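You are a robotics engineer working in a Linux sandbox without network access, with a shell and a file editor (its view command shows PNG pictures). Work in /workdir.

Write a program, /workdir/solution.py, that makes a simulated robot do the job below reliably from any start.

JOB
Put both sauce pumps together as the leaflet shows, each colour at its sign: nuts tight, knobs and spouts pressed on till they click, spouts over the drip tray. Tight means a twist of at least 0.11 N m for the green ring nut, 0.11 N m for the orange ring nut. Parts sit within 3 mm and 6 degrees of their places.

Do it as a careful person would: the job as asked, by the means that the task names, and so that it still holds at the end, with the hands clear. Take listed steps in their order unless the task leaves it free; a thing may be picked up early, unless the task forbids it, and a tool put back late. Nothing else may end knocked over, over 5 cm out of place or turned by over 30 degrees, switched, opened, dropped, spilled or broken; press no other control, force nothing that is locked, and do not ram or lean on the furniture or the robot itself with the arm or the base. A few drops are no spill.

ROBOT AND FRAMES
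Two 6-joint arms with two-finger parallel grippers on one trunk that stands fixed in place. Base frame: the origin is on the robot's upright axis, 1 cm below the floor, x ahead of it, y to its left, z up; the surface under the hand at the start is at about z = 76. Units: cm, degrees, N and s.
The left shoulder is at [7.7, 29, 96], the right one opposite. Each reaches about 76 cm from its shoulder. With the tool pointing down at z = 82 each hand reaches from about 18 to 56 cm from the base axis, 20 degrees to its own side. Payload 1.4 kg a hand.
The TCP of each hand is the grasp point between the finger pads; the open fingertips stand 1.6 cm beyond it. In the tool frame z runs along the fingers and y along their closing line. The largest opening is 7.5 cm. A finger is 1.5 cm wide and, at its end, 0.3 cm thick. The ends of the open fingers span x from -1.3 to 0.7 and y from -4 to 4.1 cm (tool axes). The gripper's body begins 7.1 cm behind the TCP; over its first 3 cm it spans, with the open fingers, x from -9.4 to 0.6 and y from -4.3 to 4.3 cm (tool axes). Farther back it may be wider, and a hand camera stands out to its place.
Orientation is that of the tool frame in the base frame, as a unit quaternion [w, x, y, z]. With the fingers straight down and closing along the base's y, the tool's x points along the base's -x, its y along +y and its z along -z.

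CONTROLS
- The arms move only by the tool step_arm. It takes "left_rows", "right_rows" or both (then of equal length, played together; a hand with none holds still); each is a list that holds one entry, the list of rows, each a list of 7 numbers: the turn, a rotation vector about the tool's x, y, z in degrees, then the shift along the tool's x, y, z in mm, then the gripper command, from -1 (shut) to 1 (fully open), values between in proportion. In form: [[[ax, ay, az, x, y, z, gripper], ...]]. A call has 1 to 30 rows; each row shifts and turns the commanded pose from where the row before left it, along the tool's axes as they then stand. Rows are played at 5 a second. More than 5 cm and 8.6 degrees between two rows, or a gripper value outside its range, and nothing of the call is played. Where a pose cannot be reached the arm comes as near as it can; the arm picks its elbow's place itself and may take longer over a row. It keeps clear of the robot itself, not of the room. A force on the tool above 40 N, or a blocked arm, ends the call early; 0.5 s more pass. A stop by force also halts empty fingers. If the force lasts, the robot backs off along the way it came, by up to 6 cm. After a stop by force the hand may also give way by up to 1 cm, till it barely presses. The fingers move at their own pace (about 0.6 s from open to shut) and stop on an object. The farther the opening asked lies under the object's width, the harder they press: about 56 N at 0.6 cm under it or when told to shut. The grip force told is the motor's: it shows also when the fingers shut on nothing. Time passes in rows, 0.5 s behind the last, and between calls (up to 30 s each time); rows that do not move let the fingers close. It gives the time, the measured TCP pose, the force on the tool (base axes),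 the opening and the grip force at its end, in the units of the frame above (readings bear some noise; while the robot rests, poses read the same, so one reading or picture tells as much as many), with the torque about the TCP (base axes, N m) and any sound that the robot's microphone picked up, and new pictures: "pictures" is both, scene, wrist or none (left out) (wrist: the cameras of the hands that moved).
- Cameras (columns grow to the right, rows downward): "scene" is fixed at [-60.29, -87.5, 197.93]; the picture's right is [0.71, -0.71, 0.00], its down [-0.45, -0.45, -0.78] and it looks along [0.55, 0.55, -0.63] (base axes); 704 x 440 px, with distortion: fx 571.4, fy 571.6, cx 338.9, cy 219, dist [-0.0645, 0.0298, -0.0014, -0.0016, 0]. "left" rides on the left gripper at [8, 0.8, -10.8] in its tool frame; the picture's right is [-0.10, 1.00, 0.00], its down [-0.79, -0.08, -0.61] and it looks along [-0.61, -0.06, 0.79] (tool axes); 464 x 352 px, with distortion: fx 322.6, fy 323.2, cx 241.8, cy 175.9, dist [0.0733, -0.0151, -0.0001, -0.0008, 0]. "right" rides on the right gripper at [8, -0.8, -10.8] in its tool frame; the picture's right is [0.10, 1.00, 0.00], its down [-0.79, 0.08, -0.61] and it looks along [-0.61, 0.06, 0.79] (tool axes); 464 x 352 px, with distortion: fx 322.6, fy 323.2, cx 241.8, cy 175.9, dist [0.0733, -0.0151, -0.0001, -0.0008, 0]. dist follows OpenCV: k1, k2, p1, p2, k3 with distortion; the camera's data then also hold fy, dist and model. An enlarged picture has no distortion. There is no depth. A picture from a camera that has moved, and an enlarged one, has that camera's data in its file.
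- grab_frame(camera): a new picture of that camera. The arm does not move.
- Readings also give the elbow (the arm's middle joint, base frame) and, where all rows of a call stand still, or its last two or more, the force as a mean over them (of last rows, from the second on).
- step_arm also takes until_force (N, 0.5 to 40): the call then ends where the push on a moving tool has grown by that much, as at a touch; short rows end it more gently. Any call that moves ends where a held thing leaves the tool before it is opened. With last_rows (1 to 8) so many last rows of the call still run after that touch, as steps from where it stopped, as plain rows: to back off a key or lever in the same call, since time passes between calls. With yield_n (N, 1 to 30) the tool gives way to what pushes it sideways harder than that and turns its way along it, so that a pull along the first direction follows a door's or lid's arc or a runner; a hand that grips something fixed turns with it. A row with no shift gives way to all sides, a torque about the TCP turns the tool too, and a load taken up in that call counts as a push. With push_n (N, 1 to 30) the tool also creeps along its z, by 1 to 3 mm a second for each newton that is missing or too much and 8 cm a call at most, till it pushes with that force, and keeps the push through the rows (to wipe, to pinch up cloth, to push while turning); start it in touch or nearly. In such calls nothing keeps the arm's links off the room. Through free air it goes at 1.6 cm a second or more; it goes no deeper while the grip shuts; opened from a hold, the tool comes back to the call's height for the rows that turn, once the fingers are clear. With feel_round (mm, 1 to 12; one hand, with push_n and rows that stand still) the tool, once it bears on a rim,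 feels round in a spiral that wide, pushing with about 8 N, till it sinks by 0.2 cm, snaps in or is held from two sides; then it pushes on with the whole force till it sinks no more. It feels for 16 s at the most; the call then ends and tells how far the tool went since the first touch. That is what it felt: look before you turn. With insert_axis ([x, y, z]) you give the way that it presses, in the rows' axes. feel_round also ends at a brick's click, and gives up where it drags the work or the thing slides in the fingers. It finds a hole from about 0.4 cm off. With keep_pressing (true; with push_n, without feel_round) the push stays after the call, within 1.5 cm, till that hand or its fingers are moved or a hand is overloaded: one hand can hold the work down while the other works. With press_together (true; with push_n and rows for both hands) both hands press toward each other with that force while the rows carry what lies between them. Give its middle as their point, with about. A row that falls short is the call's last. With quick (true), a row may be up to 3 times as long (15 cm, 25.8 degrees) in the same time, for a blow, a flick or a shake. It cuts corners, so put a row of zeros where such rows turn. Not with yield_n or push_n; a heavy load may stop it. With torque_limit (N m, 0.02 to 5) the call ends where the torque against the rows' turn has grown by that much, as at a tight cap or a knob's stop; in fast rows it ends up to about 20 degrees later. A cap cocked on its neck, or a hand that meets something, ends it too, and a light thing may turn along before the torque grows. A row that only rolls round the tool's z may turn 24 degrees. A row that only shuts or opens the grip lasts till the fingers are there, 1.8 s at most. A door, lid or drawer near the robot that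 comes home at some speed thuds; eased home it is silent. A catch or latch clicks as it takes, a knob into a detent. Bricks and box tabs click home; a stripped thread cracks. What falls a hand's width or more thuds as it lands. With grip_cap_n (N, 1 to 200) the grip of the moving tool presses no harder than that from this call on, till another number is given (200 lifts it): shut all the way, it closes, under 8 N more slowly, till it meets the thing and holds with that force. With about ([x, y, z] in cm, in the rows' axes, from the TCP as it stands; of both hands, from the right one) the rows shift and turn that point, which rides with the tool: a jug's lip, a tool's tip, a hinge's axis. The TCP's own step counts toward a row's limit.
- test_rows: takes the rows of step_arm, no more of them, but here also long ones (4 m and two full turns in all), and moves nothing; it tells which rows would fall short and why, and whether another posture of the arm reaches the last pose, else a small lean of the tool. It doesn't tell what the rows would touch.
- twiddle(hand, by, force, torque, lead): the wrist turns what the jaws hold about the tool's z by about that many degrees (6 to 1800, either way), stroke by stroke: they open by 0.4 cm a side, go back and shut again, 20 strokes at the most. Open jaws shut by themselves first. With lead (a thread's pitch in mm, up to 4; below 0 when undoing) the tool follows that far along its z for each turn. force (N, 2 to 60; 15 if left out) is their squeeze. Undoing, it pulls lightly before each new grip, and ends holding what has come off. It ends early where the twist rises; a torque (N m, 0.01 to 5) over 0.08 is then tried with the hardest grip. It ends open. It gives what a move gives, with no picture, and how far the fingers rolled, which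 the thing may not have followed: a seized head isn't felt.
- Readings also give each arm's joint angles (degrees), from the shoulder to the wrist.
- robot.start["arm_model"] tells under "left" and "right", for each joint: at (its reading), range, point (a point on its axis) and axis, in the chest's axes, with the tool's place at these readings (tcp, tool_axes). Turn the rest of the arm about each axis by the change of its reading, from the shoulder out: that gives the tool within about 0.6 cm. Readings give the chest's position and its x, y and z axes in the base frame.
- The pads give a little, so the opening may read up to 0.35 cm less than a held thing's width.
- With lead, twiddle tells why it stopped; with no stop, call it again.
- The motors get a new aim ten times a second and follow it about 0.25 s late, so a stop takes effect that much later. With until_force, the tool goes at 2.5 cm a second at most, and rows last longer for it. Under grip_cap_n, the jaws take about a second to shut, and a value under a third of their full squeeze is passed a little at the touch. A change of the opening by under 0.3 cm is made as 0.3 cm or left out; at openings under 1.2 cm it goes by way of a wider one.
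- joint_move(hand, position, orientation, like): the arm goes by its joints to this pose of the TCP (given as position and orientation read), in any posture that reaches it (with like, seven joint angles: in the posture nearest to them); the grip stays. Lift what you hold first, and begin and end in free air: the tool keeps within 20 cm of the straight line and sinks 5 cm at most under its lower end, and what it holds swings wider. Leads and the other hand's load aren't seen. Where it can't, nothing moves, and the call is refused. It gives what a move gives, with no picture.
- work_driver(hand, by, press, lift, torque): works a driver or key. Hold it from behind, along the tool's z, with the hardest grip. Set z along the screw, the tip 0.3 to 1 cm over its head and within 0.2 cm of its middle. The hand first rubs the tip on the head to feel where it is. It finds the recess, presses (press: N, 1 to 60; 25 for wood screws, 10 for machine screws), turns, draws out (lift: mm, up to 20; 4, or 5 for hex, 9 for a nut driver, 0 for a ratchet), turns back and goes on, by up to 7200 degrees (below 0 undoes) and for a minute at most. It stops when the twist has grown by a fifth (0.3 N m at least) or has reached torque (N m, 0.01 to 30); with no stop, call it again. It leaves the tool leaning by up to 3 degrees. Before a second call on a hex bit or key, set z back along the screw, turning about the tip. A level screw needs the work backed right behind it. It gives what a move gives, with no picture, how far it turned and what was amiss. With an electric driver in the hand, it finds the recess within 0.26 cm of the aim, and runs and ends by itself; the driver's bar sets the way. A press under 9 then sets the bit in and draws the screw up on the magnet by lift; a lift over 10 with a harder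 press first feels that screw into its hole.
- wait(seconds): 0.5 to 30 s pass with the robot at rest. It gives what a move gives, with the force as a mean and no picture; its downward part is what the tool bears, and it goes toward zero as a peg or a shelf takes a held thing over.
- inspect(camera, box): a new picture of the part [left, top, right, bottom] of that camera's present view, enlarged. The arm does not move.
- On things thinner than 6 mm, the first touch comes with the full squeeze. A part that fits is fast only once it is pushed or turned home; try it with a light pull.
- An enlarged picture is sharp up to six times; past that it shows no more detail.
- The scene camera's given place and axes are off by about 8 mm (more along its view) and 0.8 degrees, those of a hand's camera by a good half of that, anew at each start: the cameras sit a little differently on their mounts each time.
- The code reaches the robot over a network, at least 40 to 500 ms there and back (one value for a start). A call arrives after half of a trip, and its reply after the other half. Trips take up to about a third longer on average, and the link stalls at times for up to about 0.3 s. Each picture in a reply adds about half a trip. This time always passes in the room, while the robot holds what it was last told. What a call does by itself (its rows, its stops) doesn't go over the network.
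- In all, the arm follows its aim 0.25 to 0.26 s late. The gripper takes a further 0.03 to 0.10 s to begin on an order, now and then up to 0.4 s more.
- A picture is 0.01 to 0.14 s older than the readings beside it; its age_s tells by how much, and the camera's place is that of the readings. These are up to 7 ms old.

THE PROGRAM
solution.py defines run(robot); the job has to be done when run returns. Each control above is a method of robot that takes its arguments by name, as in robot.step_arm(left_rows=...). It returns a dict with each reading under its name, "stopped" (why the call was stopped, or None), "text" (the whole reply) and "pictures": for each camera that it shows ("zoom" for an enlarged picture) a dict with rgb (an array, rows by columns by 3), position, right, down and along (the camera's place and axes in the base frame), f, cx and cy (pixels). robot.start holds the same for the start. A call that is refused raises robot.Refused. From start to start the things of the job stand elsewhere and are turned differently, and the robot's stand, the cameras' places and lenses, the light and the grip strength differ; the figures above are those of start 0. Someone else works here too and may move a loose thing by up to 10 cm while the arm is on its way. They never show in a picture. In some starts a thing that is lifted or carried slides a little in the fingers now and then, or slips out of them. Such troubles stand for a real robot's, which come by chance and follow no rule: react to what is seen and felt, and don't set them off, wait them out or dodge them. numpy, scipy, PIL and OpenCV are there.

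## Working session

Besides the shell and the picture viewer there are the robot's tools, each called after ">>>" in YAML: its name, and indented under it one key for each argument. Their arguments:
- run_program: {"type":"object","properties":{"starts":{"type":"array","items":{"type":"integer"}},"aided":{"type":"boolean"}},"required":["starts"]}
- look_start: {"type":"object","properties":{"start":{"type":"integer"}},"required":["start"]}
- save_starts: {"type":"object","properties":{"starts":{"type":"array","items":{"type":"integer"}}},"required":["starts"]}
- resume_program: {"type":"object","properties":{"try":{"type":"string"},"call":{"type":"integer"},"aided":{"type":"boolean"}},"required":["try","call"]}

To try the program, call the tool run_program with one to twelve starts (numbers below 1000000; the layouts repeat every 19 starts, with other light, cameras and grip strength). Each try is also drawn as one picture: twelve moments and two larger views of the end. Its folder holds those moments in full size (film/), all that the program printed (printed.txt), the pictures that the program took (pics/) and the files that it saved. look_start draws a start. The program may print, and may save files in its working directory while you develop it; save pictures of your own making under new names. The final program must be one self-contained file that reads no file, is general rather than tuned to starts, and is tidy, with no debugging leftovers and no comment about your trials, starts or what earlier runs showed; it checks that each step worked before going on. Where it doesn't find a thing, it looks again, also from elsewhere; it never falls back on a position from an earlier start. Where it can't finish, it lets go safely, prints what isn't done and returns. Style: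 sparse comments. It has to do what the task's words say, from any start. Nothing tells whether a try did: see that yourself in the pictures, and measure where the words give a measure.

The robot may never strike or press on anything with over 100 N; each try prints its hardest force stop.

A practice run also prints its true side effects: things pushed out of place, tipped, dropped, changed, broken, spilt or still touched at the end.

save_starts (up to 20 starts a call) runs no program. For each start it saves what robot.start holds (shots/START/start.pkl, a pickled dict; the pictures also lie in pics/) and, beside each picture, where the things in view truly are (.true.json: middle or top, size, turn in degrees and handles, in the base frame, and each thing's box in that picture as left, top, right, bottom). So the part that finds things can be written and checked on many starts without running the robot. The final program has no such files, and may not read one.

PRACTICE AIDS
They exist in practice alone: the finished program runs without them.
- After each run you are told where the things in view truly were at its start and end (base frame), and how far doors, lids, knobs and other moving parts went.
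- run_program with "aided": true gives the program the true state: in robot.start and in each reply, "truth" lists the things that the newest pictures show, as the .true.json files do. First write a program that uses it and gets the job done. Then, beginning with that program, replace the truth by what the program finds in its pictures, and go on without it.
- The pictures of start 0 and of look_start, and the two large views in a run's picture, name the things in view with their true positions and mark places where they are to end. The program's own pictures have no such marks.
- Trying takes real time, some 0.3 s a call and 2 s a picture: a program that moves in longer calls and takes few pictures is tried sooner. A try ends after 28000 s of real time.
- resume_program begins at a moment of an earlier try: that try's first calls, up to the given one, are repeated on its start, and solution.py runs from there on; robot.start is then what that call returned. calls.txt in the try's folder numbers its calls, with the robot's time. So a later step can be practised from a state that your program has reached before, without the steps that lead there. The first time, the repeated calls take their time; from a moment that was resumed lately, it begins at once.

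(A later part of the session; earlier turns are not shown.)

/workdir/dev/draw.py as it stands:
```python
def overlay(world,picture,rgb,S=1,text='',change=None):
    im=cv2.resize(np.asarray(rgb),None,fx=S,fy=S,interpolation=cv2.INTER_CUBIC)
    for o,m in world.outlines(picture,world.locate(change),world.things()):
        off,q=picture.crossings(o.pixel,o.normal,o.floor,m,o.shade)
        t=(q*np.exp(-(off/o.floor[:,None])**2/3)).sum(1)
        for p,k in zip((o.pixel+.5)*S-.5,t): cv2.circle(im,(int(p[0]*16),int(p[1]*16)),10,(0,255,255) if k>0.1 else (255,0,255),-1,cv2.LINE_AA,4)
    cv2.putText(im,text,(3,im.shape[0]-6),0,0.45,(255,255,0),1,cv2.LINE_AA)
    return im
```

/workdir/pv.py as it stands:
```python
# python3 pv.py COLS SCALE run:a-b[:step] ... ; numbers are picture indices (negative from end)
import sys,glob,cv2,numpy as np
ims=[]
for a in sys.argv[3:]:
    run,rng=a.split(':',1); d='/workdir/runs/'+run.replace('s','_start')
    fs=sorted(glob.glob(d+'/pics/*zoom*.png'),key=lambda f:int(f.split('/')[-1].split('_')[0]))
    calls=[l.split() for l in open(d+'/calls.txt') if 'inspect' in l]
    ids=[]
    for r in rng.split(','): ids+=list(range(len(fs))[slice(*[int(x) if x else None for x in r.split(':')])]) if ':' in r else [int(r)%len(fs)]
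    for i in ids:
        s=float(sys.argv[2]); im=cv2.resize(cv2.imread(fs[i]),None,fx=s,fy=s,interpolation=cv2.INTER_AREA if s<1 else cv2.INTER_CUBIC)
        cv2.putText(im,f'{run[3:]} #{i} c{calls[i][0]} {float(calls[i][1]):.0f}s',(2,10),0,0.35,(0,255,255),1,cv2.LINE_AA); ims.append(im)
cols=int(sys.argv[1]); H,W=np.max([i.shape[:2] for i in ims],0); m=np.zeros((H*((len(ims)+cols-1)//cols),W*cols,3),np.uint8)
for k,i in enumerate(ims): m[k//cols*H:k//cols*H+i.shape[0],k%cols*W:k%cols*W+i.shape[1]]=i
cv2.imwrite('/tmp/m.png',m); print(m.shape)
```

View /workdir/runs/064_start93/film.png

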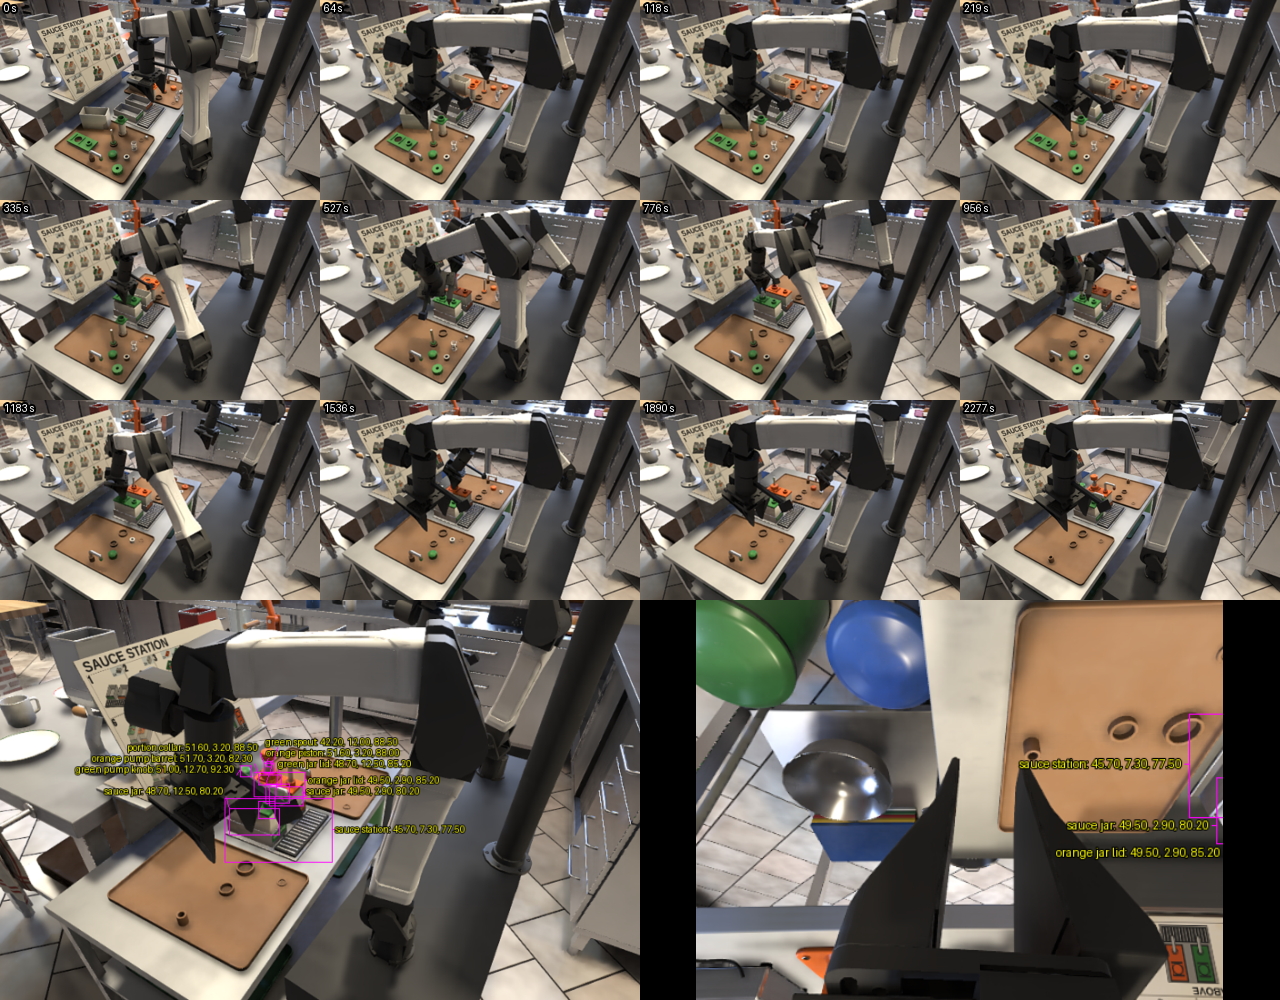

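```bash
cd /workdir && sed -n 1700,2202p solution.py
```

```text
            gap = min(gap, arm.room(raised(T, up), self.cloud, min(width + wider, FULL_OPENING))) if gap > 0 else gap
        return gap if gap <= 0 or arm.clears_trunk([raised(T, up) for up in (8, 4, 0)], 0.5) else 0

    def risk(self, arm, T):
        """The cost of a grasp that the camera cannot watch or that is like one which has failed."""
        alike = sum(norm(between(T, earlier) * [1, 1, 1, 4, 4, 4]) < 1.6 for earlier in self.part.vain_grasps)
        return 30 * alike + 25 * (not arm.overlooks(raised(T, 3), (T @ PAD)[:3, 3], self.things))

    def carry(self, start, goals, lift, twist=0):
        plans = []
        for (cost, grasp, width), arm in itertools.product(self.grasps(start), self.scene.arms):
            cost += self.effort(arm, start @ grasp, 8, self.part.kind.wiggle * (not lies(start)))
            if cost < np.inf:
                cost += self.risk(arm, start @ grasp) + 45 * (arm is not self.part.pump.arm)
                plans += [Plan(cost + self.effort(arm, goal @ grasp, lift, twist), arm, grasp, width, goal) for goal in goals]
        offers = [(plan._replace(cost=plan.cost + cramped, spare=spare), gap) for plan in plans if plan.cost < np.inf
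                  for gap, spare, cramped in ((0.2, 1.6, 0), (0.15, 1.0, 40), (0, 1.0, 100))]
        for plan, gap in sorted(offers, key=lambda offer: offer[0].cost):
            if all(self.room(plan.arm, T @ plan.grasp, plan.width, plan.spare) > gap for T in (start, plan.goal)):
                return plan
        return None

    def to_seat(self, start):
        """A spout that lies is first just stood in its socket, whichever way it then points."""
        part, kind = self.part, self.part.kind
        spins = range(-90, 91, 15) if kind.period == 360 and lies(start) else range(0, 360, kind.period or 15)
        height = kind.release + 0.3 * (kind.fixing == "sinks" and lies(start))
        goals = [part.seat() @ shift(z=height) @ turn(Z, spin) for spin in spins]
        return self.carry(start, goals, part.depth() + 2 - height, 24 * (kind.fixing == "screws"))

    def vacant(self, place, posture):
        around, own = apply(inv(place), self.cloud), apply(posture, self.part.shape.cloud)[:, :2]
        around = around[around[:, 2] > 0.25, :2]
        return not ((around > own.min(0) - 0.6) & (around < own.max(0) + 0.6)).all(1).any()

    def to_stopover(self):
        """A way to a free place from which the part can be taken on to its seat."""
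        part, start, period = self.part, self.part.pose(), self.part.kind.period
        posture, yaws, spins = np.eye(4), (0, 30, -30, 90, -90) if period > 90 else (0,), range(0, 360, period or 15)
        if lies(start):
            posture, yaws, spins = max(part.falls, key=lambda T: T[2, :3] @ start[2, :3]), (90, -90, 0, 50, -50, 120, -120), (0,)
        places = [self.scene.station.pose() @ shift(-13.9, y) for y in (0, -4, 4)]
        for y, x, pump in itertools.product(range(-8, 11, 3), (-4, -8, 0, 4, 8, 12), self.scene.pumps):
            places.append(pump.tray.pose() @ shift(x, pump.arm.side * y))
        for place, yaw in itertools.product(places, yaws) if self.carry(start, [start], 5) else ():
            if self.vacant(place @ turn(Z, yaw), posture):
                rest = place @ turn(Z, yaw) @ posture
                plan = self.carry(start, [rest @ turn(Z, spin) for spin in spins], 5)
                if plan and self.to_seat(rest):
                    return plan
        return None


# ---------------------------------------------------------------- the job

IN_GRIP = np.r_[0.06, 0.03, 0.06, np.radians([0.7, 1.0, 1.0])]
SLID = np.r_[0.4, 0.05, 0.4, np.radians([2, 6, 3.5])]
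PITCH, TIGHT = 0.3, 0.295


@contextlib.contextmanager
def reported():
    try:
        yield
    except Exception as trouble:
        print(f"Trouble: {trouble}.")


class Job(Scene):
    def confirm(self, part):
        """Looks closely at a part that is about to be taken, and at its neighbours."""
        if part.hidden(part.arm.goal()):
            self.look(part.arm)
            return
        part.loosen(play(0.05, 0, 0, 0.5), pose(R=part.pose()[:3, :3].T))
        fit = self.sees(part.arm, part, 3.5)
        gone = [other for other in self.parts if other in fit.missing() and not (other.done or other.faint)] if fit else [part]
        if gone:
            self.recall(gone[0])
            raise Trouble(f"the {gone[0].name} was not where it had been")

    def recall(self, part):
        """Finds a part anew; if it has not moved, it is merely hard to see from close by."""
        arm, tray, before, part.lost = part.pump.arm, part.pump.tray, part.pose(), True
        self.park(arm.partner)
        arm.opening = FULL_OPENING
        self.face(arm, apply(tray.pose(), (0, 0, 2)), distance=36)
        if self.unmoved(arm, tray) or part.parent is not tray:
            part.faint = self.seek(part) and norm(between(before, part.pose())) < 0.6
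        else:
            part.lost = False
        return not part.lost

    def seize(self, part, plan):
        arm, grasp = plan.arm, plan.grasp
        part.arm, part.width, part.spare = arm, plan.width, plan.spare
        hover = part.points()[:, 2].max() - (part.pose() @ grasp @ PAD)[2, 3] + 1.8
        self.park(arm.partner)
        arm.opening = min(part.width + 2 * part.spare, FULL_OPENING)
        part.vain_grasps.append(part.pose() @ grasp)
        for swing in (0, 40, -40) if part.hidden(raised(part.pose() @ grasp, hover + 1.5)) else ():
            self.face(arm, part.points().mean(0), swing, 10, 20)
            self.confirm(part)
            if not part.hidden(arm.goal()):
                break
        arm.travel(raised(part.pose() @ grasp, hover + 1.5))
        self.confirm(part)
        arm.opening = min(part.width + part.spare, FULL_OPENING)
        arm.settle(raised(part.pose() @ grasp, hover), part.spare / 8)
        self.confirm(part)
        self.clasp(part, grasp)
        part.vain_grasps.pop()

    def clasp(self, part, grasp):
        arm = part.arm
        if arm.reach(part.pose() @ grasp, 0.13 if isinstance(part.shape, Sphere) else 0.25) > 0.6:
            raise Trouble(f"the {arm.hand} hand met something at the {part.name}")
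        arm.grip(0, part.kind.squeeze)
        part.faint = False
        if not part.gripped():
            part.higher += 0.12 if arm.width > part.width else -0.12
            raise Trouble(f"the {arm.hand} hand missed the {part.name}")
        part.origin, held = part.pose(), inv(arm.tool.pose()) @ part.pose()
        held = shift(y=-(held @ grasp @ PAD)[1, 3]) @ held
        part.put(arm.tool, held, IN_GRIP * (1 + 2 * lies(part.origin)), inv(held) @ PAD)

    def take(self, part, plan):
        arm, height = plan.arm, max(3.5, part.depth() + 1 - part.rise()) if part.miss() < 1.5 else 3.5
        self.seize(part, plan)
        part.pump.tray.loosen(play(0.06, 0, 0, 0.2))
        if part.kind.wiggle and not lies(part.origin):
            self.twist_out(part)
        else:
            arm.move(raised(arm.goal(), height), 0.6)
        self.check_grip(part)

    def twist_out(self, part):
        """Turning to and fro keeps a stem from jamming in its holder and lifting that too."""
        arm, T, foot = part.arm, part.arm.tool.pose(), pose(part.pose()[:3, 3])
        holder = self.station if part.miss() < 1.5 else part.pump.tray
        at_rest = self.fit(arm.picture()).score(holder)
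        angles = part.kind.wiggle * np.tile([0.5, 1, 0.5, 0, -0.5, -1, -0.5, 0], 12)
        for _ in range(3):
            arm.follow([raised(foot, 0.05 * i) @ turn(Z, angle) @ inv(foot) @ T for i, angle in enumerate(angles)], free=False)
            if self.fit(arm.picture()).score(holder) > at_rest / 2 - 0.05:
                return
            arm.move(raised(T, 0.5), 0.4, free=False)
        part.lose(part.origin)
        raise Trouble(f"the {part.name} does not come out of its holder")

    def check_grip(self, part):
        if not part.gripped():
            raise Trouble(f"the {part.name} is not in the {part.arm.hand} hand")

    def fetch(self, part):
        """Where no grasp serves, the part or one that crowds it is first put somewhere else."""
        for _ in range(3):
            if plan := Planner(self, part).to_seat(part.pose()):
                part.spin = yaw_of(inv(part.seat()) @ plan.goal)
                self.take(part, plan)
                return
            gaps = {other: self.world.gap(part.points(), [other]) for other in self.parts if other.known() and not other.done}
            if not any(self.relocate(other) for other in sorted(gaps, key=lambda other: (other is not part, gaps[other])) if gaps[other] < 3):
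                break
        raise Trouble(f"no way to take the {part.name}")

    def relocate(self, part):
        if plan := Planner(self, part).to_stopover():
            self.take(part, plan)
            self.put_down(part, plan.goal)
        return plan

    def put_down(self, part, T):
        arm = part.arm
        arm.travel(raised(T, 4) @ inv(part.T))
        self.world.accept(self.fit_held(part, [arm.picture()]))
        arm.settle(raised(T, 3) @ inv(part.T), 0.1, part.T[:3, 3])
        arm.move(raised(T, -0.3) @ inv(part.T), 0.3, free=False)
        self.check_grip(part)
        part.set_down(T)
        self.leave(part, part.points()[:, 2].max())

    def leave(self, part, top):
        arm = part.arm
        arm.grip(max(part.width + 0.75 * part.spare, arm.opening))
        if tilt_of(arm.goal()) < 112:
            arm.move(arm.goal() @ shift(z=-2.5), 0.5)
        poses = [raised(arm.goal(), height) for height in np.linspace(top + 3 - (arm.goal() @ PAD)[2, 3], 0, 12)]
        arm.move(max(poses, key=lambda T: min(arm.margin(T), -2)), 0.6)

    def carrying(self, part, height):
        """The tool's pose that holds a part at some height on the way to its seat."""
        return part.on_way(height) @ inv(part.T)

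    def handy(self, part):
        """Whether a part, as it now sits in the fingers, can still be lifted over its mouth."""
        return part.held() and part.arm.margin(self.carrying(part, part.depth() + 1)) > -1

    def bring(self, part, swing):
        """Carries a part to over its place, if it can be done at a height that clears all of the station."""
        arm = part.arm
        for _ in range(3):
            self.park(arm.partner)
            cloud, seat = arm.obstacles(), part.seat()[2, 3]
            top = max(apply(t.pose(), t.shape.cloud)[:, 2].max() for t in self.world.things() if t.rests_on(self.station))
            poses = [self.carrying(part, z - seat) for z in np.linspace(top + 1.5, part.mouth()[2] + 1.2, 6)]
            arm.travel(next((T for T in poses if arm.margin(T) > 4 and arm.room(T, cloud) > 1), poses[-1]))
            self.check_grip(part)
            self.stand_by(arm.partner, part.mouth(), swing)
            if self.unmoved(arm.partner, self.station):
                return
        raise Trouble("the station does not stay in its place")

    def fit_held(self, part, pictures):
        """Allows for the part having sunk, swung or spun between the fingers."""
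        slides = [PAD @ turn(Y, angle) @ inv(PAD) @ part.T @ shift(z=-sunk) for sunk in (0, 0.6) for angle in (0, -8, 8, -16, 16, -26, 26)]
        spins = [part.T @ turn(Z, angle) for angle in (-12, 12, -28, 28) if part.kind.period]
        # close to the barrel, its rim looks like one more coil of the spring
        gain = 0.21 if part.shape.wiry and part.rise() < part.depth() + 0.8 else 0.12
        return self.likeliest(part, slides + spins + [part.T @ shift(z=-1.2)], SLID, pictures, inv(part.T) @ PAD, gain)

    def sight(self, part):
        """Both hands look closely at a part and the mouth that it is to enter."""
        self.check_grip(part)
        points = np.vstack([part.points(), part.mouth() + ring(2, -1.5, 4)])
        fit = self.fit_held(part, [arm.picture(points[points[:, 2] > part.mouth()[2] - 4]) for arm in self.arms])
        if fit.score(self.station) < 0.35:
            raise Trouble(f"the place of the {part.name} is not in sight")
        if fit.proof(part) < 0.22 and not isinstance(part.shape, Sphere):
            raise Trouble(f"the {part.name} is not to be seen in the hand")
        self.check_earlier(fit)
        self.world.accept(fit)
        return fit

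    def check_earlier(self, fit):
        """A jar or lid with nothing on it yet may have been shifted since it was put in."""
        for part in {part.pump: part for part in self.parts if part.done}.values():
            if part.kind.name in ("jar", "lid") and fit.doubts(part) and part.doubts < 2:
                part.done, part.doubts = False, part.doubts + 1
                part.lose(part.pose())
                raise Trouble(f"the {part.name} is no longer in its place")

    def jostled(self, pump):
        self.station.loosen(play(0.08, 0, 0, 0.4))
        for part in self.parts:
            if part.pump is pump and part.done:
                part.rattle()

    def work_in(self, part, goal):
        """Lowers a part, then presses lightly and rubs ever more widely, till it has sunk to a height over its seat."""
        part.arm.move(self.carrying(part, goal - 0.4), 0.3, free=False)
        for radius, spin in ((0, 12), (0.2, -22), (0.35, 27), (0.5, -17)):
            if part.rise() < goal:
                break
            # a coil that has caught comes free as it is turned
            part.spin += spin * part.shape.wiry
            T = self.carrying(part, part.rise() - 0.6)
            part.arm.bear(T, (T @ part.T)[:3, 3], 1.8, radius, 6 * radius * bool(part.kind.period))
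        return part.rise() < goal

    def lower(self, part):
        """Where the hand cannot follow it all the way in, a loose part slides the last bit by itself."""
        arm, kind, cloud = part.arm, part.kind, part.arm.obstacles()
        inside, last = part.depth() - kind.recess - 0.5, kind.release + 0.15
        while kind.fixing in ("rests", "sinks") and last < (inside + kind.release) / 2:
            T = self.carrying(part, last)
            if arm.margin(T) > -4 and arm.room(T, cloud, load=False) > 0:
                break
            last += 0.2
        entered = all(self.work_in(part, goal) for goal in (inside, last) if goal >= last)
        return entered and (kind.fixing != "clicks" or lies(part.origin) or self.press(part))

    def insert(self, part):
        arm, accuracy = part.arm, part.kind.accuracy
        self.jostled(part.pump)
        self.sight(part)
        for _ in range(3):
            for _ in range(3):
                arm.settle(self.carrying(part, part.depth() + 0.5), accuracy, part.T[:3, 3])
                self.sight(part)
                if part.miss() < 1.3 * accuracy and part.skew() < 2:
                    break
            if self.lower(part):
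                return
            part.loosen(IN_GRIP, inv(part.T) @ PAD)
            self.jostled(part.pump)
            self.sight(part)
            arm.move(self.carrying(part, part.depth() + 1), 0.5, free=False)
        raise Trouble(f"the {part.name} does not go in")

    def press(self, part):
        """Pushes a part down ever harder, till it clicks, and eases off."""
        arm, T = part.arm, self.carrying(part, 0)
        foot, clicks = (T @ part.T)[:3, 3], arm.clicks
        for force in range(6, 50, 2):
            arm.bear(T, foot, force)
            part.fast = arm.clicks > clicks
            if part.fast or norm(arm.force) > 34:
                break
        arm.run([arm.tool.joints(T)] * 8, False, np.outer(np.linspace(1, 0, 8), arm.strain(T, foot, force)))
        return part.fast

    def stroke(self, nut):
        """The angles, in the order of tightening, through which the hand can swing round the nut."""
        arm = nut.arm
        cloud, elbow = arm.obstacles(nut.pump.parts.values()), min(arm.tool.joints(nut.hand(0, 2))[2], STRETCHED)

        def free(angle):
            poses = [nut.hand(angle, rise) for rise in (0, 2)]
            reachable = all(arm.margin(T) > 4 and arm.tool.joints(T)[2] > elbow - np.radians(stretch) for T in poses)
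            return reachable and all(arm.apart(T) > 20 and arm.room(T, cloud, 5.4) > 0.6 for T in poses)

        for stretch, enough in ((3, 10), (8, 7), (13, 4)):
            runs = [list(run) for good, run in itertools.groupby(range(120, -121, -8), free) if good]
            angles = max(runs, key=len, default=[])
            if len(angles) >= enough:
                spare = max(0, len(angles) - 20) // 2
                return np.array(angles[spare:len(angles) - spare])
        raise Trouble(f"no room to turn the {nut.name}")

    def swing(self, nut, angle, to_angle):
        nut.arm.grip(nut.width + 1.5)
        angles = np.linspace(angle, to_angle, abs(to_angle - angle) // 8 + 2)
        nut.arm.follow([nut.hand(a, nut.rise() + 1.3) for a in [*angles, to_angle, to_angle]], free=False)

    def regrip(self, nut, angle, to_angle):
        arm, rise = nut.arm, nut.rise()
        self.swing(nut, angle, to_angle)
        self.jostled(nut.pump)
        nut.put(nut.base(), nut.home @ shift(z=rise), play(0.04, 0.02, 0.5, 1))
        self.look(arm, apply(nut.seat(), ring(3, 0, 6)))
        lowest = apply(nut.grasp, finger_rims([0]))[:, 2].min()
        arm.reach(nut.hand(to_angle, nut.rise() + 0.6 - lowest), 0.3)
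        arm.grip(0, 21 if nut.turned < 1500 else 26)
        self.check_grip(nut)

    def twist(self, nut, angles):
        """Turns the gripped nut through the angles, or till it resists; gives the angle reached and whether it did."""
        arm, rise = nut.arm, nut.rise()
        height = (inv(nut.seat()) @ arm.tool.pose() @ inv(nut.grasp))[2, 3]
        for some in np.array_split(angles[1:], len(angles) // 2 if rise < 0.2 else 1):
            sunk = PITCH * (angles[0] - some) / 360
            path = [nut.hand(a, height - 0.1 - down) for a, down in zip(some, sunk)]
            arm.run([arm.tool.joints(T) for T in path], False, [arm.strain(T, nut.seat()[:3, 3], 2.5) for T in path])
            resists = arm.torque[2] > TIGHT
            if resists:
                break
        arm.move(nut.hand(some[-1] + 2 * resists, height - sunk[-1]), free=False)
        nut.T, nut.turned = nut.home @ shift(z=max(rise - 0.95 * sunk[-1], 0)), nut.turned + angles[0] - some[-1]
        return some[-1], resists

    def screw(self, nut):
        """Turns the nut down stroke by stroke, till it resists and does so again from a new grip.

        The grip is light enough to slip before the thread is strained."""
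        arm, angle = nut.arm, 0
        self.park(arm.partner)
        angles = self.stroke(nut)
        if arm.opening:
            arm.opening = nut.width + 2
            arm.travel(nut.hand(0, nut.depth() + 1.5))
            self.look(arm)
            arm.move(nut.hand(0, nut.rise() + 1.3), 0.5)
        for _ in range(1800 // np.ptp(angles) + 2):
            self.regrip(nut, angle, angles[0])
            # near the thread's end, it also counts as resisting when the fingers slide off
            resisted_before, nut.resisted = nut.resisted, nut.rise() < 0.2
            angle, nut.resisted = self.twist(nut, angles)
            if resisted_before and nut.resisted and angles[0] - angle <= 48:
                self.swing(nut, angle, 0)
                self.leave(nut, nut.mouth()[2])
                return
        raise Trouble(f"the {nut.name} does not get tight")

    def sticks_out(self, part):
        pictures, doubt = [arm.picture(part.mouth() + ring(2, 1, 6), 2.5) for arm in self.arms], play(0.1, 0.25, 4, 1)
        caught = [part.home @ shift(z=part.depth() - inside) for inside in (1.4, 0.8, 0.2, 2.2)]
        part.put(part.base(), caught[0], doubt)
        part.lost, part.spin = False, 0
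        fit = self.likeliest(part, caught[1:], doubt, pictures)
        part.faint = fit.proof(part) > SEEN
        if part.faint:
            self.world.accept(fit)
        else:
            part.put(part.base(), part.home, play(*part.kind.loose))
        return part.faint

    def check_sunk(self, part):
        """What has caught in the barrel's neck is taken again from above, set upright and rubbed in."""
        for tries_left in (3, 2, 1, 0):
            if not self.sticks_out(part):
                return
            if not tries_left:
                raise Trouble(f"the {part.name} has not sunk into its barrel")
            if lies(part.origin) and (plan := Planner(self, part).carry(part.pose(), [part.pose()], 5)):
                self.seize(part, plan)
                self.stand_by(part.arm.partner, part.mouth())
            else:
                self.clasp(part, pose((part.kind.grips[0].z - 0.15) * Z, part.grasp[:3, :3]) @ inv(PAD))
            self.work_in(part, min(part.kind.release, part.rise() - 0.4) + 0.15)
            self.jostled(part.pump)
            part.settle_in()
            self.leave(part, part.mouth()[2])

    def check_seat(self, part):
        """Looks whether a part sits in its place, or has stuck on the way in."""
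        kind = part.kind
        stuck = [part.home @ shift(z=rise) for rise in np.arange(0, part.depth() + 0.3, 0.35)]
        stuck += [part.T @ turn(Z, angle) for angle in (0, -12, 12, -28, 28) if kind.period]
        for swing in (0, 30, -30, None):
            points = part.points()
            pictures = [arm.picture(points[points[:, 2] > points[:, 2].max() - 5], 2.5) for arm in self.arms]
            fit = self.likeliest(part, stuck, play(0.3, 0.2, 4, 5), pictures)
            if fit.proof(part) > GLIMPSED:
                break
            if swing is None:
                part.lost = not part.fast
                raise Trouble(f"the {part.name} is not to be seen in its place")
            self.park(part.arm.partner)
            self.face(part.arm, part.mouth(), swing, 20, 26)
        self.world.accept(fit)
        offset = inv(part.home) @ part.T
        askew = tilt_of(offset) > 4 + 2 * kind.loose[2] or kind.period and abs(yaw_of(offset)) > 4.5
        if abs(offset[2, 3]) > 0.2 + 2.5 * kind.loose[1] or askew or kind.fixing == "clicks" and not part.fast:
            raise Trouble(f"the {part.name} is not properly in its place")

    def attempt(self, part, swing):
        sinks = part.kind.fixing == "sinks"
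        if part.lost and not self.recall(part):
            if not (sinks and part.miss() < 0.8):
                raise Trouble(f"the {part.name} was not found")
            # it was lost right at the barrel's mouth and is nowhere outside
            self.face(part.arm, part.mouth(), 0, 15, 20, 1)
            if not self.sticks_out(part):
                return
        if not part.fast:
            if not part.held():
                self.fetch(part)
            self.bring(part, swing)
            self.insert(part)
            self.check_grip(part)
        if part.held():
            self.jostled(part.pump)
            part.settle_in()
        if part.kind.fixing == "screws":
            self.screw(part)
        if not part.arm.opening:
            self.leave(part, max(part.mouth()[2], part.points()[:, 2].max()))
        part.loosen(play(z=0.12))
        (self.check_sunk if sinks else self.check_seat)(part)

    def recover(self, keep=None):
        """Takes stock after a mishap, lifts the hands clear and puts back what they are not to keep."""
        for part in filter(Part.held, self.parts):
            if part.fast:
                part.settle_in()
            elif not part.gripped():
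                part.lose(part.pose())
        for arm in self.arms:
            if not arm.opening and not any(part.parent is arm.tool for part in self.parts):
                arm.grip(max(arm.width, 1.2) + 1.2)
            arm.rise_clear()
        for part in filter(Part.held, self.parts):
            if part is not keep:
                self.park(part.arm.partner)
                self.put_down(part, part.origin)

    def install(self, part):
        """After several failures, the grasp or the find itself is doubted."""
        number, part.attempts = part.attempts, part.attempts + 1
        doubtful = number == 6 and part.parent is self.world.table and part.miss() > 1.5
        if number:
            self.recover(part if self.handy(part) and number != 6 else None)
        if doubtful:
            self.seek(part, but=[part.pose()])
        self.attempt(part, (0, 0, -20, 15, -35, 0)[number % 6])
        part.done = True

    def assemble(self):
        for _ in range(3):
            with reported():
                self.survey()
                break
        else:
            return
        while (todo := [part for part in self.parts if not (part.done or part.fast and part.hopeless())]) and not todo[0].hopeless():
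            with reported():
                self.install(todo[0])

    def withdraw(self):
        with reported():
            self.recover()
        for arm in 2 * sorted(self.arms, key=lambda arm: -abs(arm.goal()[1, 3] - self.station.pose()[1, 3])):
            with reported():
                self.park(arm)


def run(robot):
    job = Job(robot)
    job.assemble()
    job.withdraw()
    missing = [part.name for part in job.parts if not part.done]
    print(f"Not done: {', '.join(missing)}." if missing else "Both pumps are put together.")
```

```bash
cd /workdir && python3 pv.py 6 0.55 064s77:-2: 064s80:-2: 064s82:-2: 064s84:-2: 064s85:-2: 064s86:-2: 064s87:-2: 064s90:-2: 064s91:-2: 064s93:-2: 064s94:-2: 064s98:-2: && cp /tmp/m.png /tmp/ends.png; grep inspect runs/064_start93/calls.txt | awk '{printf "%d:%s@%s ", NR-1,$1,$2}' | fold -w 200 | tail -14; ls dev; cat build.py; cat dev/x_first.py
```

```text
(780, 1530, 3)
@655.0 128:318@659.2 129:319@661.8 130:320@662.2 131:326@681.7 132:328@685.5 133:335@704.6 134:336@705.2 135:337@705.5 136:339@714.5 137:340@714.8 138:344@724.7 139:345@725.0 140:348@736.1 141:350@739
.8 142:357@757.2 143:358@757.8 144:359@758.1 145:362@765.4 146:363@765.7 147:370@782.2 148:371@782.5 149:374@792.5 150:377@799.7 151:384@816.7 152:385@817.2 153:386@817.5 154:389@824.8 155:390@825.1 1
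56:392@829.0 157:393@829.4 158:400@845.3 159:401@845.6 160:404@857.2 161:406@860.9 162:413@878.5 163:414@879.1 164:415@879.4 165:420@893.2 166:421@893.5 167:426@902.3 168:427@902.6 169:430@911.3 170:4
32@915.0 171:438@931.1 172:439@931.6 173:440@931.9 174:445@946.0 175:446@946.4 176:448@950.5 177:449@950.8 178:454@959.8 179:455@960.1 180:458@971.2 181:460@974.8 182:462@978.2 183:463@980.5 184:465@9
84.2 185:466@984.9 186:471@991.4 187:473@995.1 188:480@1014.1 189:481@1014.7 190:482@1015.0 191:485@1022.3 192:486@1022.6 193:492@1038.2 194:500@1058.6 195:507@1076.4 196:514@1094.0 197:521@1111.8 198
:528@1129.8 199:535@1148.0 200:554@1178.0 201:564@1194.8 202:573@1211.0 203:574@1211.3 204:578@1220.6 205:580@1224.3 206:587@1242.3 207:588@1242.9 208:589@1243.2 209:592@1250.3 210:593@1250.7 211:600@
1266.4 212:607@1280.8 213:614@1295.2 214:621@1309.1 215:628@1323.7 216:636@1340.2 217:643@1354.9 218:651@1371.5 219:660@1390.0 220:670@1410.5 221:677@1424.8 222:688@1441.8 223:699@1458.5 224:710@1475.
7 225:721@1492.6 226:732@1509.7 227:743@1527.2 228:754@1544.0 229:766@1562.6 230:777@1579.3 231:788@1596.1 232:802@1619.2 233:816@1642.8 234:827@1660.0 235:843@1686.9 236:847@1694.8 237:858@1711.4 238
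:869@1727.2 239:881@1746.0 240:892@1762.5 241:903@1778.8 242:913@1795.2 243:924@1815.3 244:925@1815.6 245:928@1826.1 246:930@1829.8 247:938@1850.1 248:939@1850.8 249:940@1851.0 250:942@1859.6 251:943@
1859.9 252:948@1874.5 253:949@1874.8 254:952@1883.7 255:955@1890.7 256:962@1908.3 257:963@1908.9 258:964@1909.2 259:968@1923.6 260:969@1924.0 261:974@1937.8 262:975@1938.1 263:979@1949.4 264:981@1953.
2 265:988@1970.9 266:989@1971.5 267:990@1971.8 268:993@1979.0 269:994@1979.3 270:1010@2003.7 271:1011@2004.0 272:1015@2014.2 273:1017@2017.9 274:1023@2033.7 275:1024@2034.3 276:1025@2034.6 277:1028@20
46.1 278:1029@2046.4 279:1044@2073.1 280:1045@2073.4 281:1048@2082.9 282:1051@2089.9 283:1054@2095.8 284:1059@2123.2 285:1062@2131.7 286:1063@2132.3 287:1064@2132.6 288:1068@2143.5 289:1069@2143.8 290
:1074@2157.8 291:1075@2158.1 292:1086@2174.9 293:1087@2175.2 294:1090@2184.1 295:1093@2191.1 296:1098@2201.4 297:1103@2223.9 298:1106@2232.3 299:1107@2232.8 300:1108@2233.2 301:1111@2241.0 302:1112@22
41.2 303:1128@2266.2 304:1129@2266.5 a_geometry_old.py
armfit.py
ba.py
ba1.pkl
ba2.pkl
base0.py
draw.py
dry.py
dry_fall.py
dry_why.py
fake.py
hooks.py
kin0.py
lib.py
proofs.py
replay.py
shapes_fit.py
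sights.py
spr.py
t1.py
t2.py
x_body.py
x_carry.py
x_desc.py
x_draw.py
x_fall.py
x_first.py
x_fric.py
x_nut.py
x_peek.py
x_str.py
x_sunk.py
x_sunk2.py
x_survey.py
x_swing.py
import glob,sys
s=''.join(open(f).read() for f in sorted(glob.glob('/workdir/src/*.py')))
if len(sys.argv)>1:
    s+=open('/workdir/dev/hooks.py').read()+open('/workdir/dev/draw.py').read()+'\n'+'\n'.join(sys.argv[2:])+'\n'+open(sys.argv[1]).read()
open('/workdir/solution.py','w').write(s); compile(s,'solution.py','exec'); print(s.count('\n'),'lines')
def run(robot):
    try:
        sc=dev_job(robot)
        if 'FROM' not in globals(): sc.survey()
        exec(globals().get('PRE',''))
        last=None
        while (todo := [p for p in sc.parts[:B] if not (p.done or p.fast and p.hopeless())]) and not todo[0].hopeless():
            if todo[0] is not last: last=todo[0]; checkpoint(sc,last.name)
            with reported(): sc.install(last)
        checkpoint(sc,'end')
    except Exception: traceback.print_exc(file=sys.stdout)
    try: sc.withdraw()
    except Exception: traceback.print_exc(file=sys.stdout)
    print('real',time.time()-DEV.t0); print(' '*3000)
```

View /tmp/ends.png

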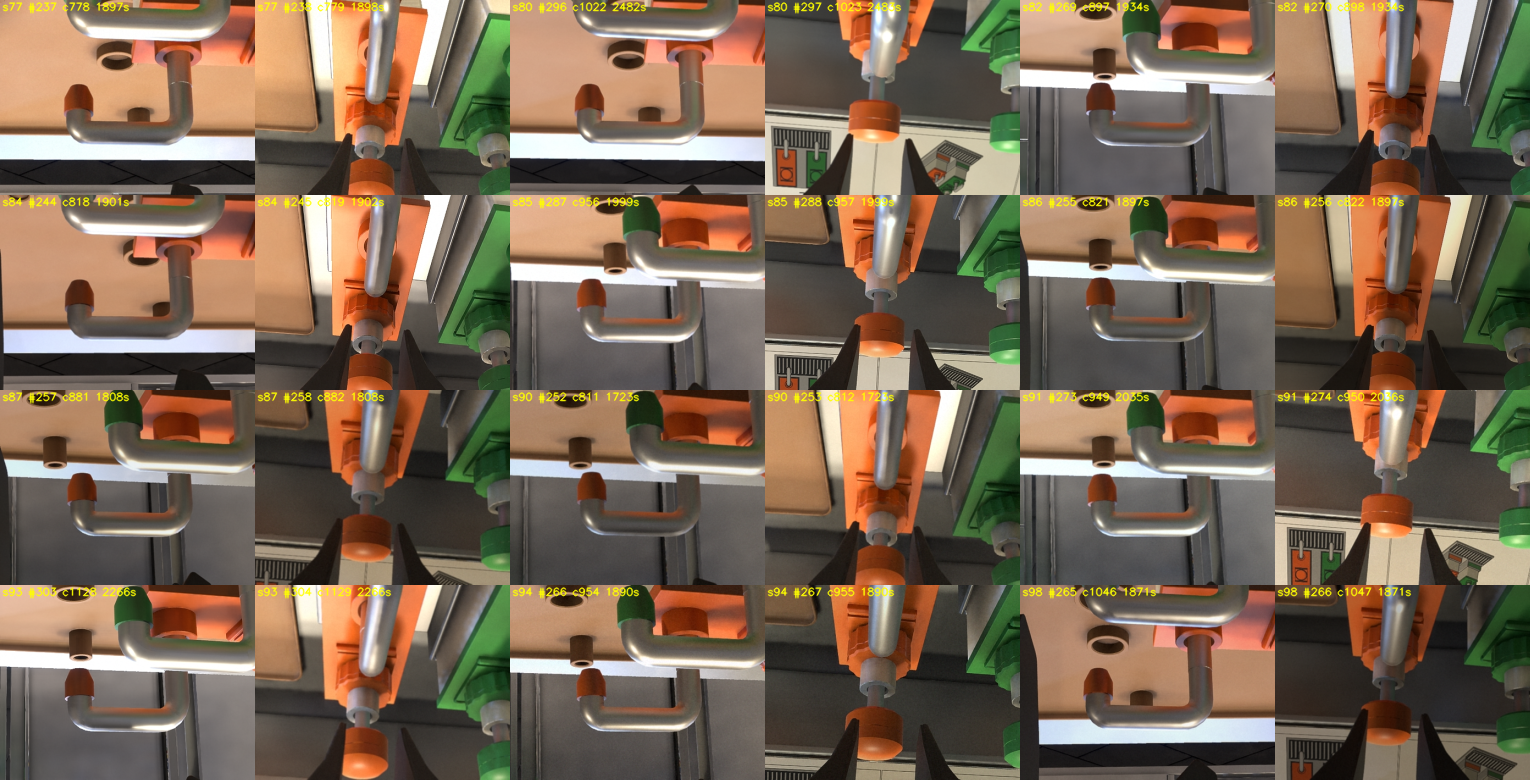

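```bash
cd /workdir && md5sum solution.py && python3 pv.py 8 0.42 064s93:211:243 && cp /tmp/m.png /tmp/nut93.png; cat dev/hooks.py | head -120; cat dev/x_nut.py | head -60; cat dev/x_peek.py | head -40
```

```text
ff44b5b8bc1143ac46206a09b5e85e2e  solution.py
(596, 1560, 3)


# ================================================================ DEV HOOKS
import pickle,time,os,sys,traceback
from PIL import Image
np.set_printoptions(precision=2,suppress=True,linewidth=200)
class DEV: calls=0; scene=None; n=0; truth=None; t0=time.time(); last=None
class Spy:
    def __init__(s,r): s._r=r; s.start=r.start; s.Refused=r.Refused
    def __getattr__(s,name):
        f=getattr(s._r,name)
        def g(**k):
            r=f(**k); DEV.calls+=1
            if r.get('truth'): DEV.truth=r['truth']
            if 'time_s' in r: DEV.last=r
            if name=='step_arm' and max(r['left_wrist_torque'][2],r['right_wrist_torque'][2])>0.17: print('   Mz',r['left_wrist_torque'][2],r['right_wrist_torque'][2])
            ex=[l for l in r['text'].split('\n') if l and not l.startswith(('left_','right_','chest','time_s','left joints','right joints','truth'))] if name!='inspect' else []
            ex=[l for l in ex if not ('rows' in l and 'played' in l and len(l)<40)]
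            if ex or r.get('stopped'): print(f'   [{DEV.calls}] {name}:',r.get('stopped'),ex)
            return r
        return g
def dev_state(sc):
    w=sc.world; ix={f:i for i,f in enumerate(w.frames)}
    simple=lambda o:{k:(v.copy() if isinstance(v,np.ndarray) else v) for k,v in o.__dict__.items() if isinstance(v,(np.ndarray,float,int,bool,np.floating,np.integer,np.bool_))}
    return dict(P=w.P.astype(np.float64),frames=[(ix.get(f.parent),simple(f)) for f in w.frames],arms=[simple(a) for a in sc.arms],calls=DEV.calls,hands=[sc.arms.index(p.arm) for p in sc.parts])
def dev_restore(sc,st):
    w=sc.world; w.P=st['P'].copy()
    for f,(p,d) in zip(w.frames,st['frames']): f.parent=None if p is None else w.frames[p]; f.__dict__.update({k:v for k,v in d.items() if k!='height'})
    for a,d in zip(sc.arms,st['arms']): a.__dict__.update(d)
    for i,p in enumerate(sc.parts):
        if 'hands' in st: p.arm=sc.arms[st['hands'][i]]
        else: p.done=p.rests_on(sc.station)
    DEV.calls=st['calls']
_pi=Picture.__init__
def _pinit(s,data,*a):
    _pi(s,data,*a); s.data={k:v for k,v in data.items() if k!='rgb'}; s.rgb=np.asarray(data['rgb']); s.call=DEV.calls; s.saved=False; s.truth=DEV.truth
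Picture.__init__=_pinit
_fit=World.fit
def _wfit(s,pictures,skip=(),change=None,width=1.0):
    for picture in pictures:
      if DEV.scene and not picture.saved:
        picture.saved=True; os.makedirs('looks',exist_ok=True); st=dev_state(DEV.scene)
        pickle.dump(dict(state=st,data=picture.data,cam=s.frames.index(picture.camera),skip=[s.frames.index(f) for f in [*skip,*picture.skip]],rgb=cv2.imencode('.png',picture.rgb)[1],truth=picture.truth),open(f'looks/{picture.call:04d}.pkl','wb'))
    DEV.pics=pictures
    DEV.fit=_fit(s,pictures,skip,change,width); return DEV.fit
World.fit=_wfit
def short(f): return ''.join(x[:1] if i==0 and ' ' in f.name else x[:4] for i,x in enumerate(f.name.split()))
_acc=World.accept
def _wacc(s,fit):
    _acc(s,fit)
    for p in DEV.pics if DEV.scene else ():
        print(f'   look {p.call} {p.camera.name[0]} x{p.f/332:.1f}',' '.join(f'{short(o.thing)}:{o.support*100:.0f}' for o in fit.outlines if o.picture is p))
        Image.fromarray(overlay(s,p,p.rgb,1,f'{p.call} {p.camera.name[0]}')).save(f'looks/{p.call:04d}.jpg',quality=88)
World.accept=_wacc
def pp(T): return f'{T[:3,3]} yaw {yaw_of(T):.1f} tilt {tilt_of(T):.1f}'
def dev_wrap(cls,name,fmt=None):
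    f=getattr(cls,name)
    def g(s,*a,**k):
        r=f(s,*a,**k); print(f'  {name}[{DEV.calls}]',fmt(s,r,*a,**k) if fmt else ''); return r
    setattr(cls,name,g)
dev_wrap(Arm,'settle',lambda s,r,T,tol,point=(0,0,1):f'err {apply(s.tool.pose(),point)-apply(T,point)} F {s.force}')
dev_wrap(Arm,'travel',lambda s,r,T:f'{s.hand} to {T[:3,3]} err {s.tool.pose()[:3,3]-T[:3,3]} q {np.degrees(s.tool.q).round()}')

def checkpoint(sc,tag):
    os.makedirs('cp',exist_ok=True); pickle.dump(dict(state=dev_state(sc),last={k:v for k,v in DEV.last.items() if k!='pictures'}),open(f'cp/{DEV.calls:04d}.pkl','wb')); print(f'== {tag} @call {DEV.calls} t={DEV.last["time_s"]:.0f} real={time.time()-DEV.t0:.0f}')
def dev_job(robot):
    spy=Spy(robot)
    if 'FROM' in globals():
        d='/workdir/runs/'+FROM[0].replace('s','_start',1); spy.start=pickle.load(open(d+'/start.pkl','rb'))
    pickle.dump(spy.start,open('start.pkl','wb'))
    sc=DEV.scene=Job(spy)
    if 'FROM' in globals():
        f=f'{d}/cp/{FROM[1]:04d}.pkl'; c=pickle.load(open(f if os.path.exists(f) else f.replace('/cp/','/looks/'),'rb')); dev_restore(sc,c['state']); DEV.last=c.get('last',{'time_s':0})
    return sc
dev_wrap(Arm,'grip',lambda s,r,*a,**k:f'{s.hand} {a} width {s.width} F {s.force} grip {s.reply[s.hand+"_finger_force"]}')
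dev_wrap(Arm,'move',lambda s,r,T,*a,**k:f'{s.hand} err {s.tool.pose()[:3,3]-T[:3,3]} F {s.force} M {s.torque}')
dev_wrap(Arm,'reach',lambda s,r,T,*a:f'{s.hand} err {((s.tool.pose()-T)@PAD[:,3])[:3]} F {s.force}')
_sees=Scene.sees
def sees(s,arm,part,*a):
    r=_sees(s,arm,part,*a); print(f'  sees[{DEV.calls}] {part.name} {bool(r)} {DEV.fit.proof(part):.2f} {pp(part.pose())}'); return r
Scene.sees=sees
dev_wrap(Scene,'finds',lambda s,r,arm,p:f'{p.name} {bool(r)} {r:.2f} {DEV.fit.proof(p):.2f} {pp(p.pose())}')
dev_wrap(Scene,'spot',lambda s,r,arm,t,*a:f'{t.name} {r} {pp(t.pose())}')
dev_wrap(Scene,'likeliest',lambda s,r,p,*a:f'{p.name} score {r.score(p):.2f} proof {r.proof(p):.2f} station {r.score(s.station):.2f}')
_fp=lambda s,r,*a:r and f'{s.part.name} {r.arm.hand} cost {r.cost:.0f} lean {180-tilt_of(r.grasp):.0f} pad {(r.grasp@PAD)[:3,3]} goal {pp(r.goal)}'
dev_wrap(Planner,'to_seat',_fp); dev_wrap(Planner,'to_stopover',_fp)
dev_wrap(Job,'sight',lambda s,r,part:f'{part.name} {r.score(part):.2f} off {pp(inv(part.seat()@turn(Z,part.spin))@part.pose())} pad {(inv(part.T)@PAD)[:3,3]} lean {180-tilt_of(part.T):.1f}')
dev_wrap(Arm,'bear',lambda s,r,T,p,*a:f'{a} d {apply(s.tool.pose()@inv(T),p)-p} F {s.force} M {s.torque}')
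dev_wrap(Job,'work_in',lambda s,r,part,g:f'{r} rise {part.rise():.2f} goal {g:.2f} miss {part.miss():.2f}')
dev_wrap(Job,'stroke',lambda s,r,*a:f'{r[[0,-1]]}')
dev_wrap(Job,'twist',lambda s,r,n,a:f'{r[0]} {r[1]} rise {n.rise():.2f} '+tr(n.pump.name+' ring'))
dev_wrap(Job,'check_seat',lambda s,r,p:f'{p.name} {pp(inv(p.seat())@p.pose())}')
dev_wrap(Job,'sticks_out',lambda s,r,p:f'{r} {DEV.fit.proof(p):.2f} rise {p.rise():.2f}')
dev_wrap(Tool,'take_bearings',lambda s,r,p:f'{DEV.fit.score(s.world.table):.2f} {np.degrees(s.drift)}')
dev_wrap(Job,'press',lambda s,r,p:f'{r}')
def tr(*names): return ' | '.join(f"{t['name'].split()[-1]} {t['centre']} y{t['yaw']:.0f} t{t['tilt']}" for t in DEV.truth or [] if any(n in t['name'] for n in names))
@contextlib.contextmanager
def reported():
    try: yield
    except Trouble as t: print(f"Trouble: {t}.")
    except Exception: print('Trouble: EXCEPTION'); traceback.print_exc(file=sys.stdout)
def run(robot):
    sc=dev_job(robot)
    for i,nm in ((16,('green pump knob','green piston')),(18,('green spout','green jar lid'))):
      try:
        part=sc.parts[i]; checkpoint(sc,part.name)
        arm=sc.fetch(part); sc.bring(arm,part)
        part.kind.release=1.05
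        sc.insert(arm,part); checkpoint(sc,'over'); print(tr(*nm))
        for force in range(2,34,3):
            T=sc.carrying(part,part.rise()); arm.bear(T,(T@part.T)[:3,3],force); print('   rise %.2f'%part.rise(),tr(*nm))
            if 'click' in arm.reply['text']: break
        T=sc.carrying(part,part.rise())
        arm.run([arm.tool.joints(T)] * 8, False, np.outer(np.linspace(1, 0, 8), arm.strain(T, (T @ part.T)[:3, 3], force)))
        sc.sight(arm,part); print(tr(*nm))
        sc.let_go(arm,part); sc.sight(arm,part); print(tr(*nm))
      except Exception: traceback.print_exc(file=sys.stdout)
    checkpoint(sc,'end'); print(' '*3000)
def run(robot):
    sc=dev_job(robot); arm=sc.arms[0]; R=sc.arms[1]
    print('X believed right',np.degrees(R.tool.q),R.kinematics.tool(R.tool.q)[:3,3])
    def show(r): print('X',r['right_position'],r['right_joint angles'],r['left_position'],r['left_joint angles'],r['chest position'],r['left_elbow'])
    show(robot.start); part=sc.parts[6]; sc.world.accept
    _send=Arm.send
    def send(s,c,**k):
        for i in range(0,len(c),N):
            _send(s,c[i:i+N],**k); show(s.reply)
            if N<30: Image.fromarray(robot.grab_frame(camera='scene')['pictures']['scene']['rgb']).save(f's{DEV.calls}.png')
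    Arm.send=send; N=30
    arm.move(raised(arm.goal(),1.3)); part.put(arm.tool,inv(arm.goal())@raised(part.pose(),3.5),play()); N=5
    arm.travel(sc.carrying(part,11.2))
    print(' '*3000)
```

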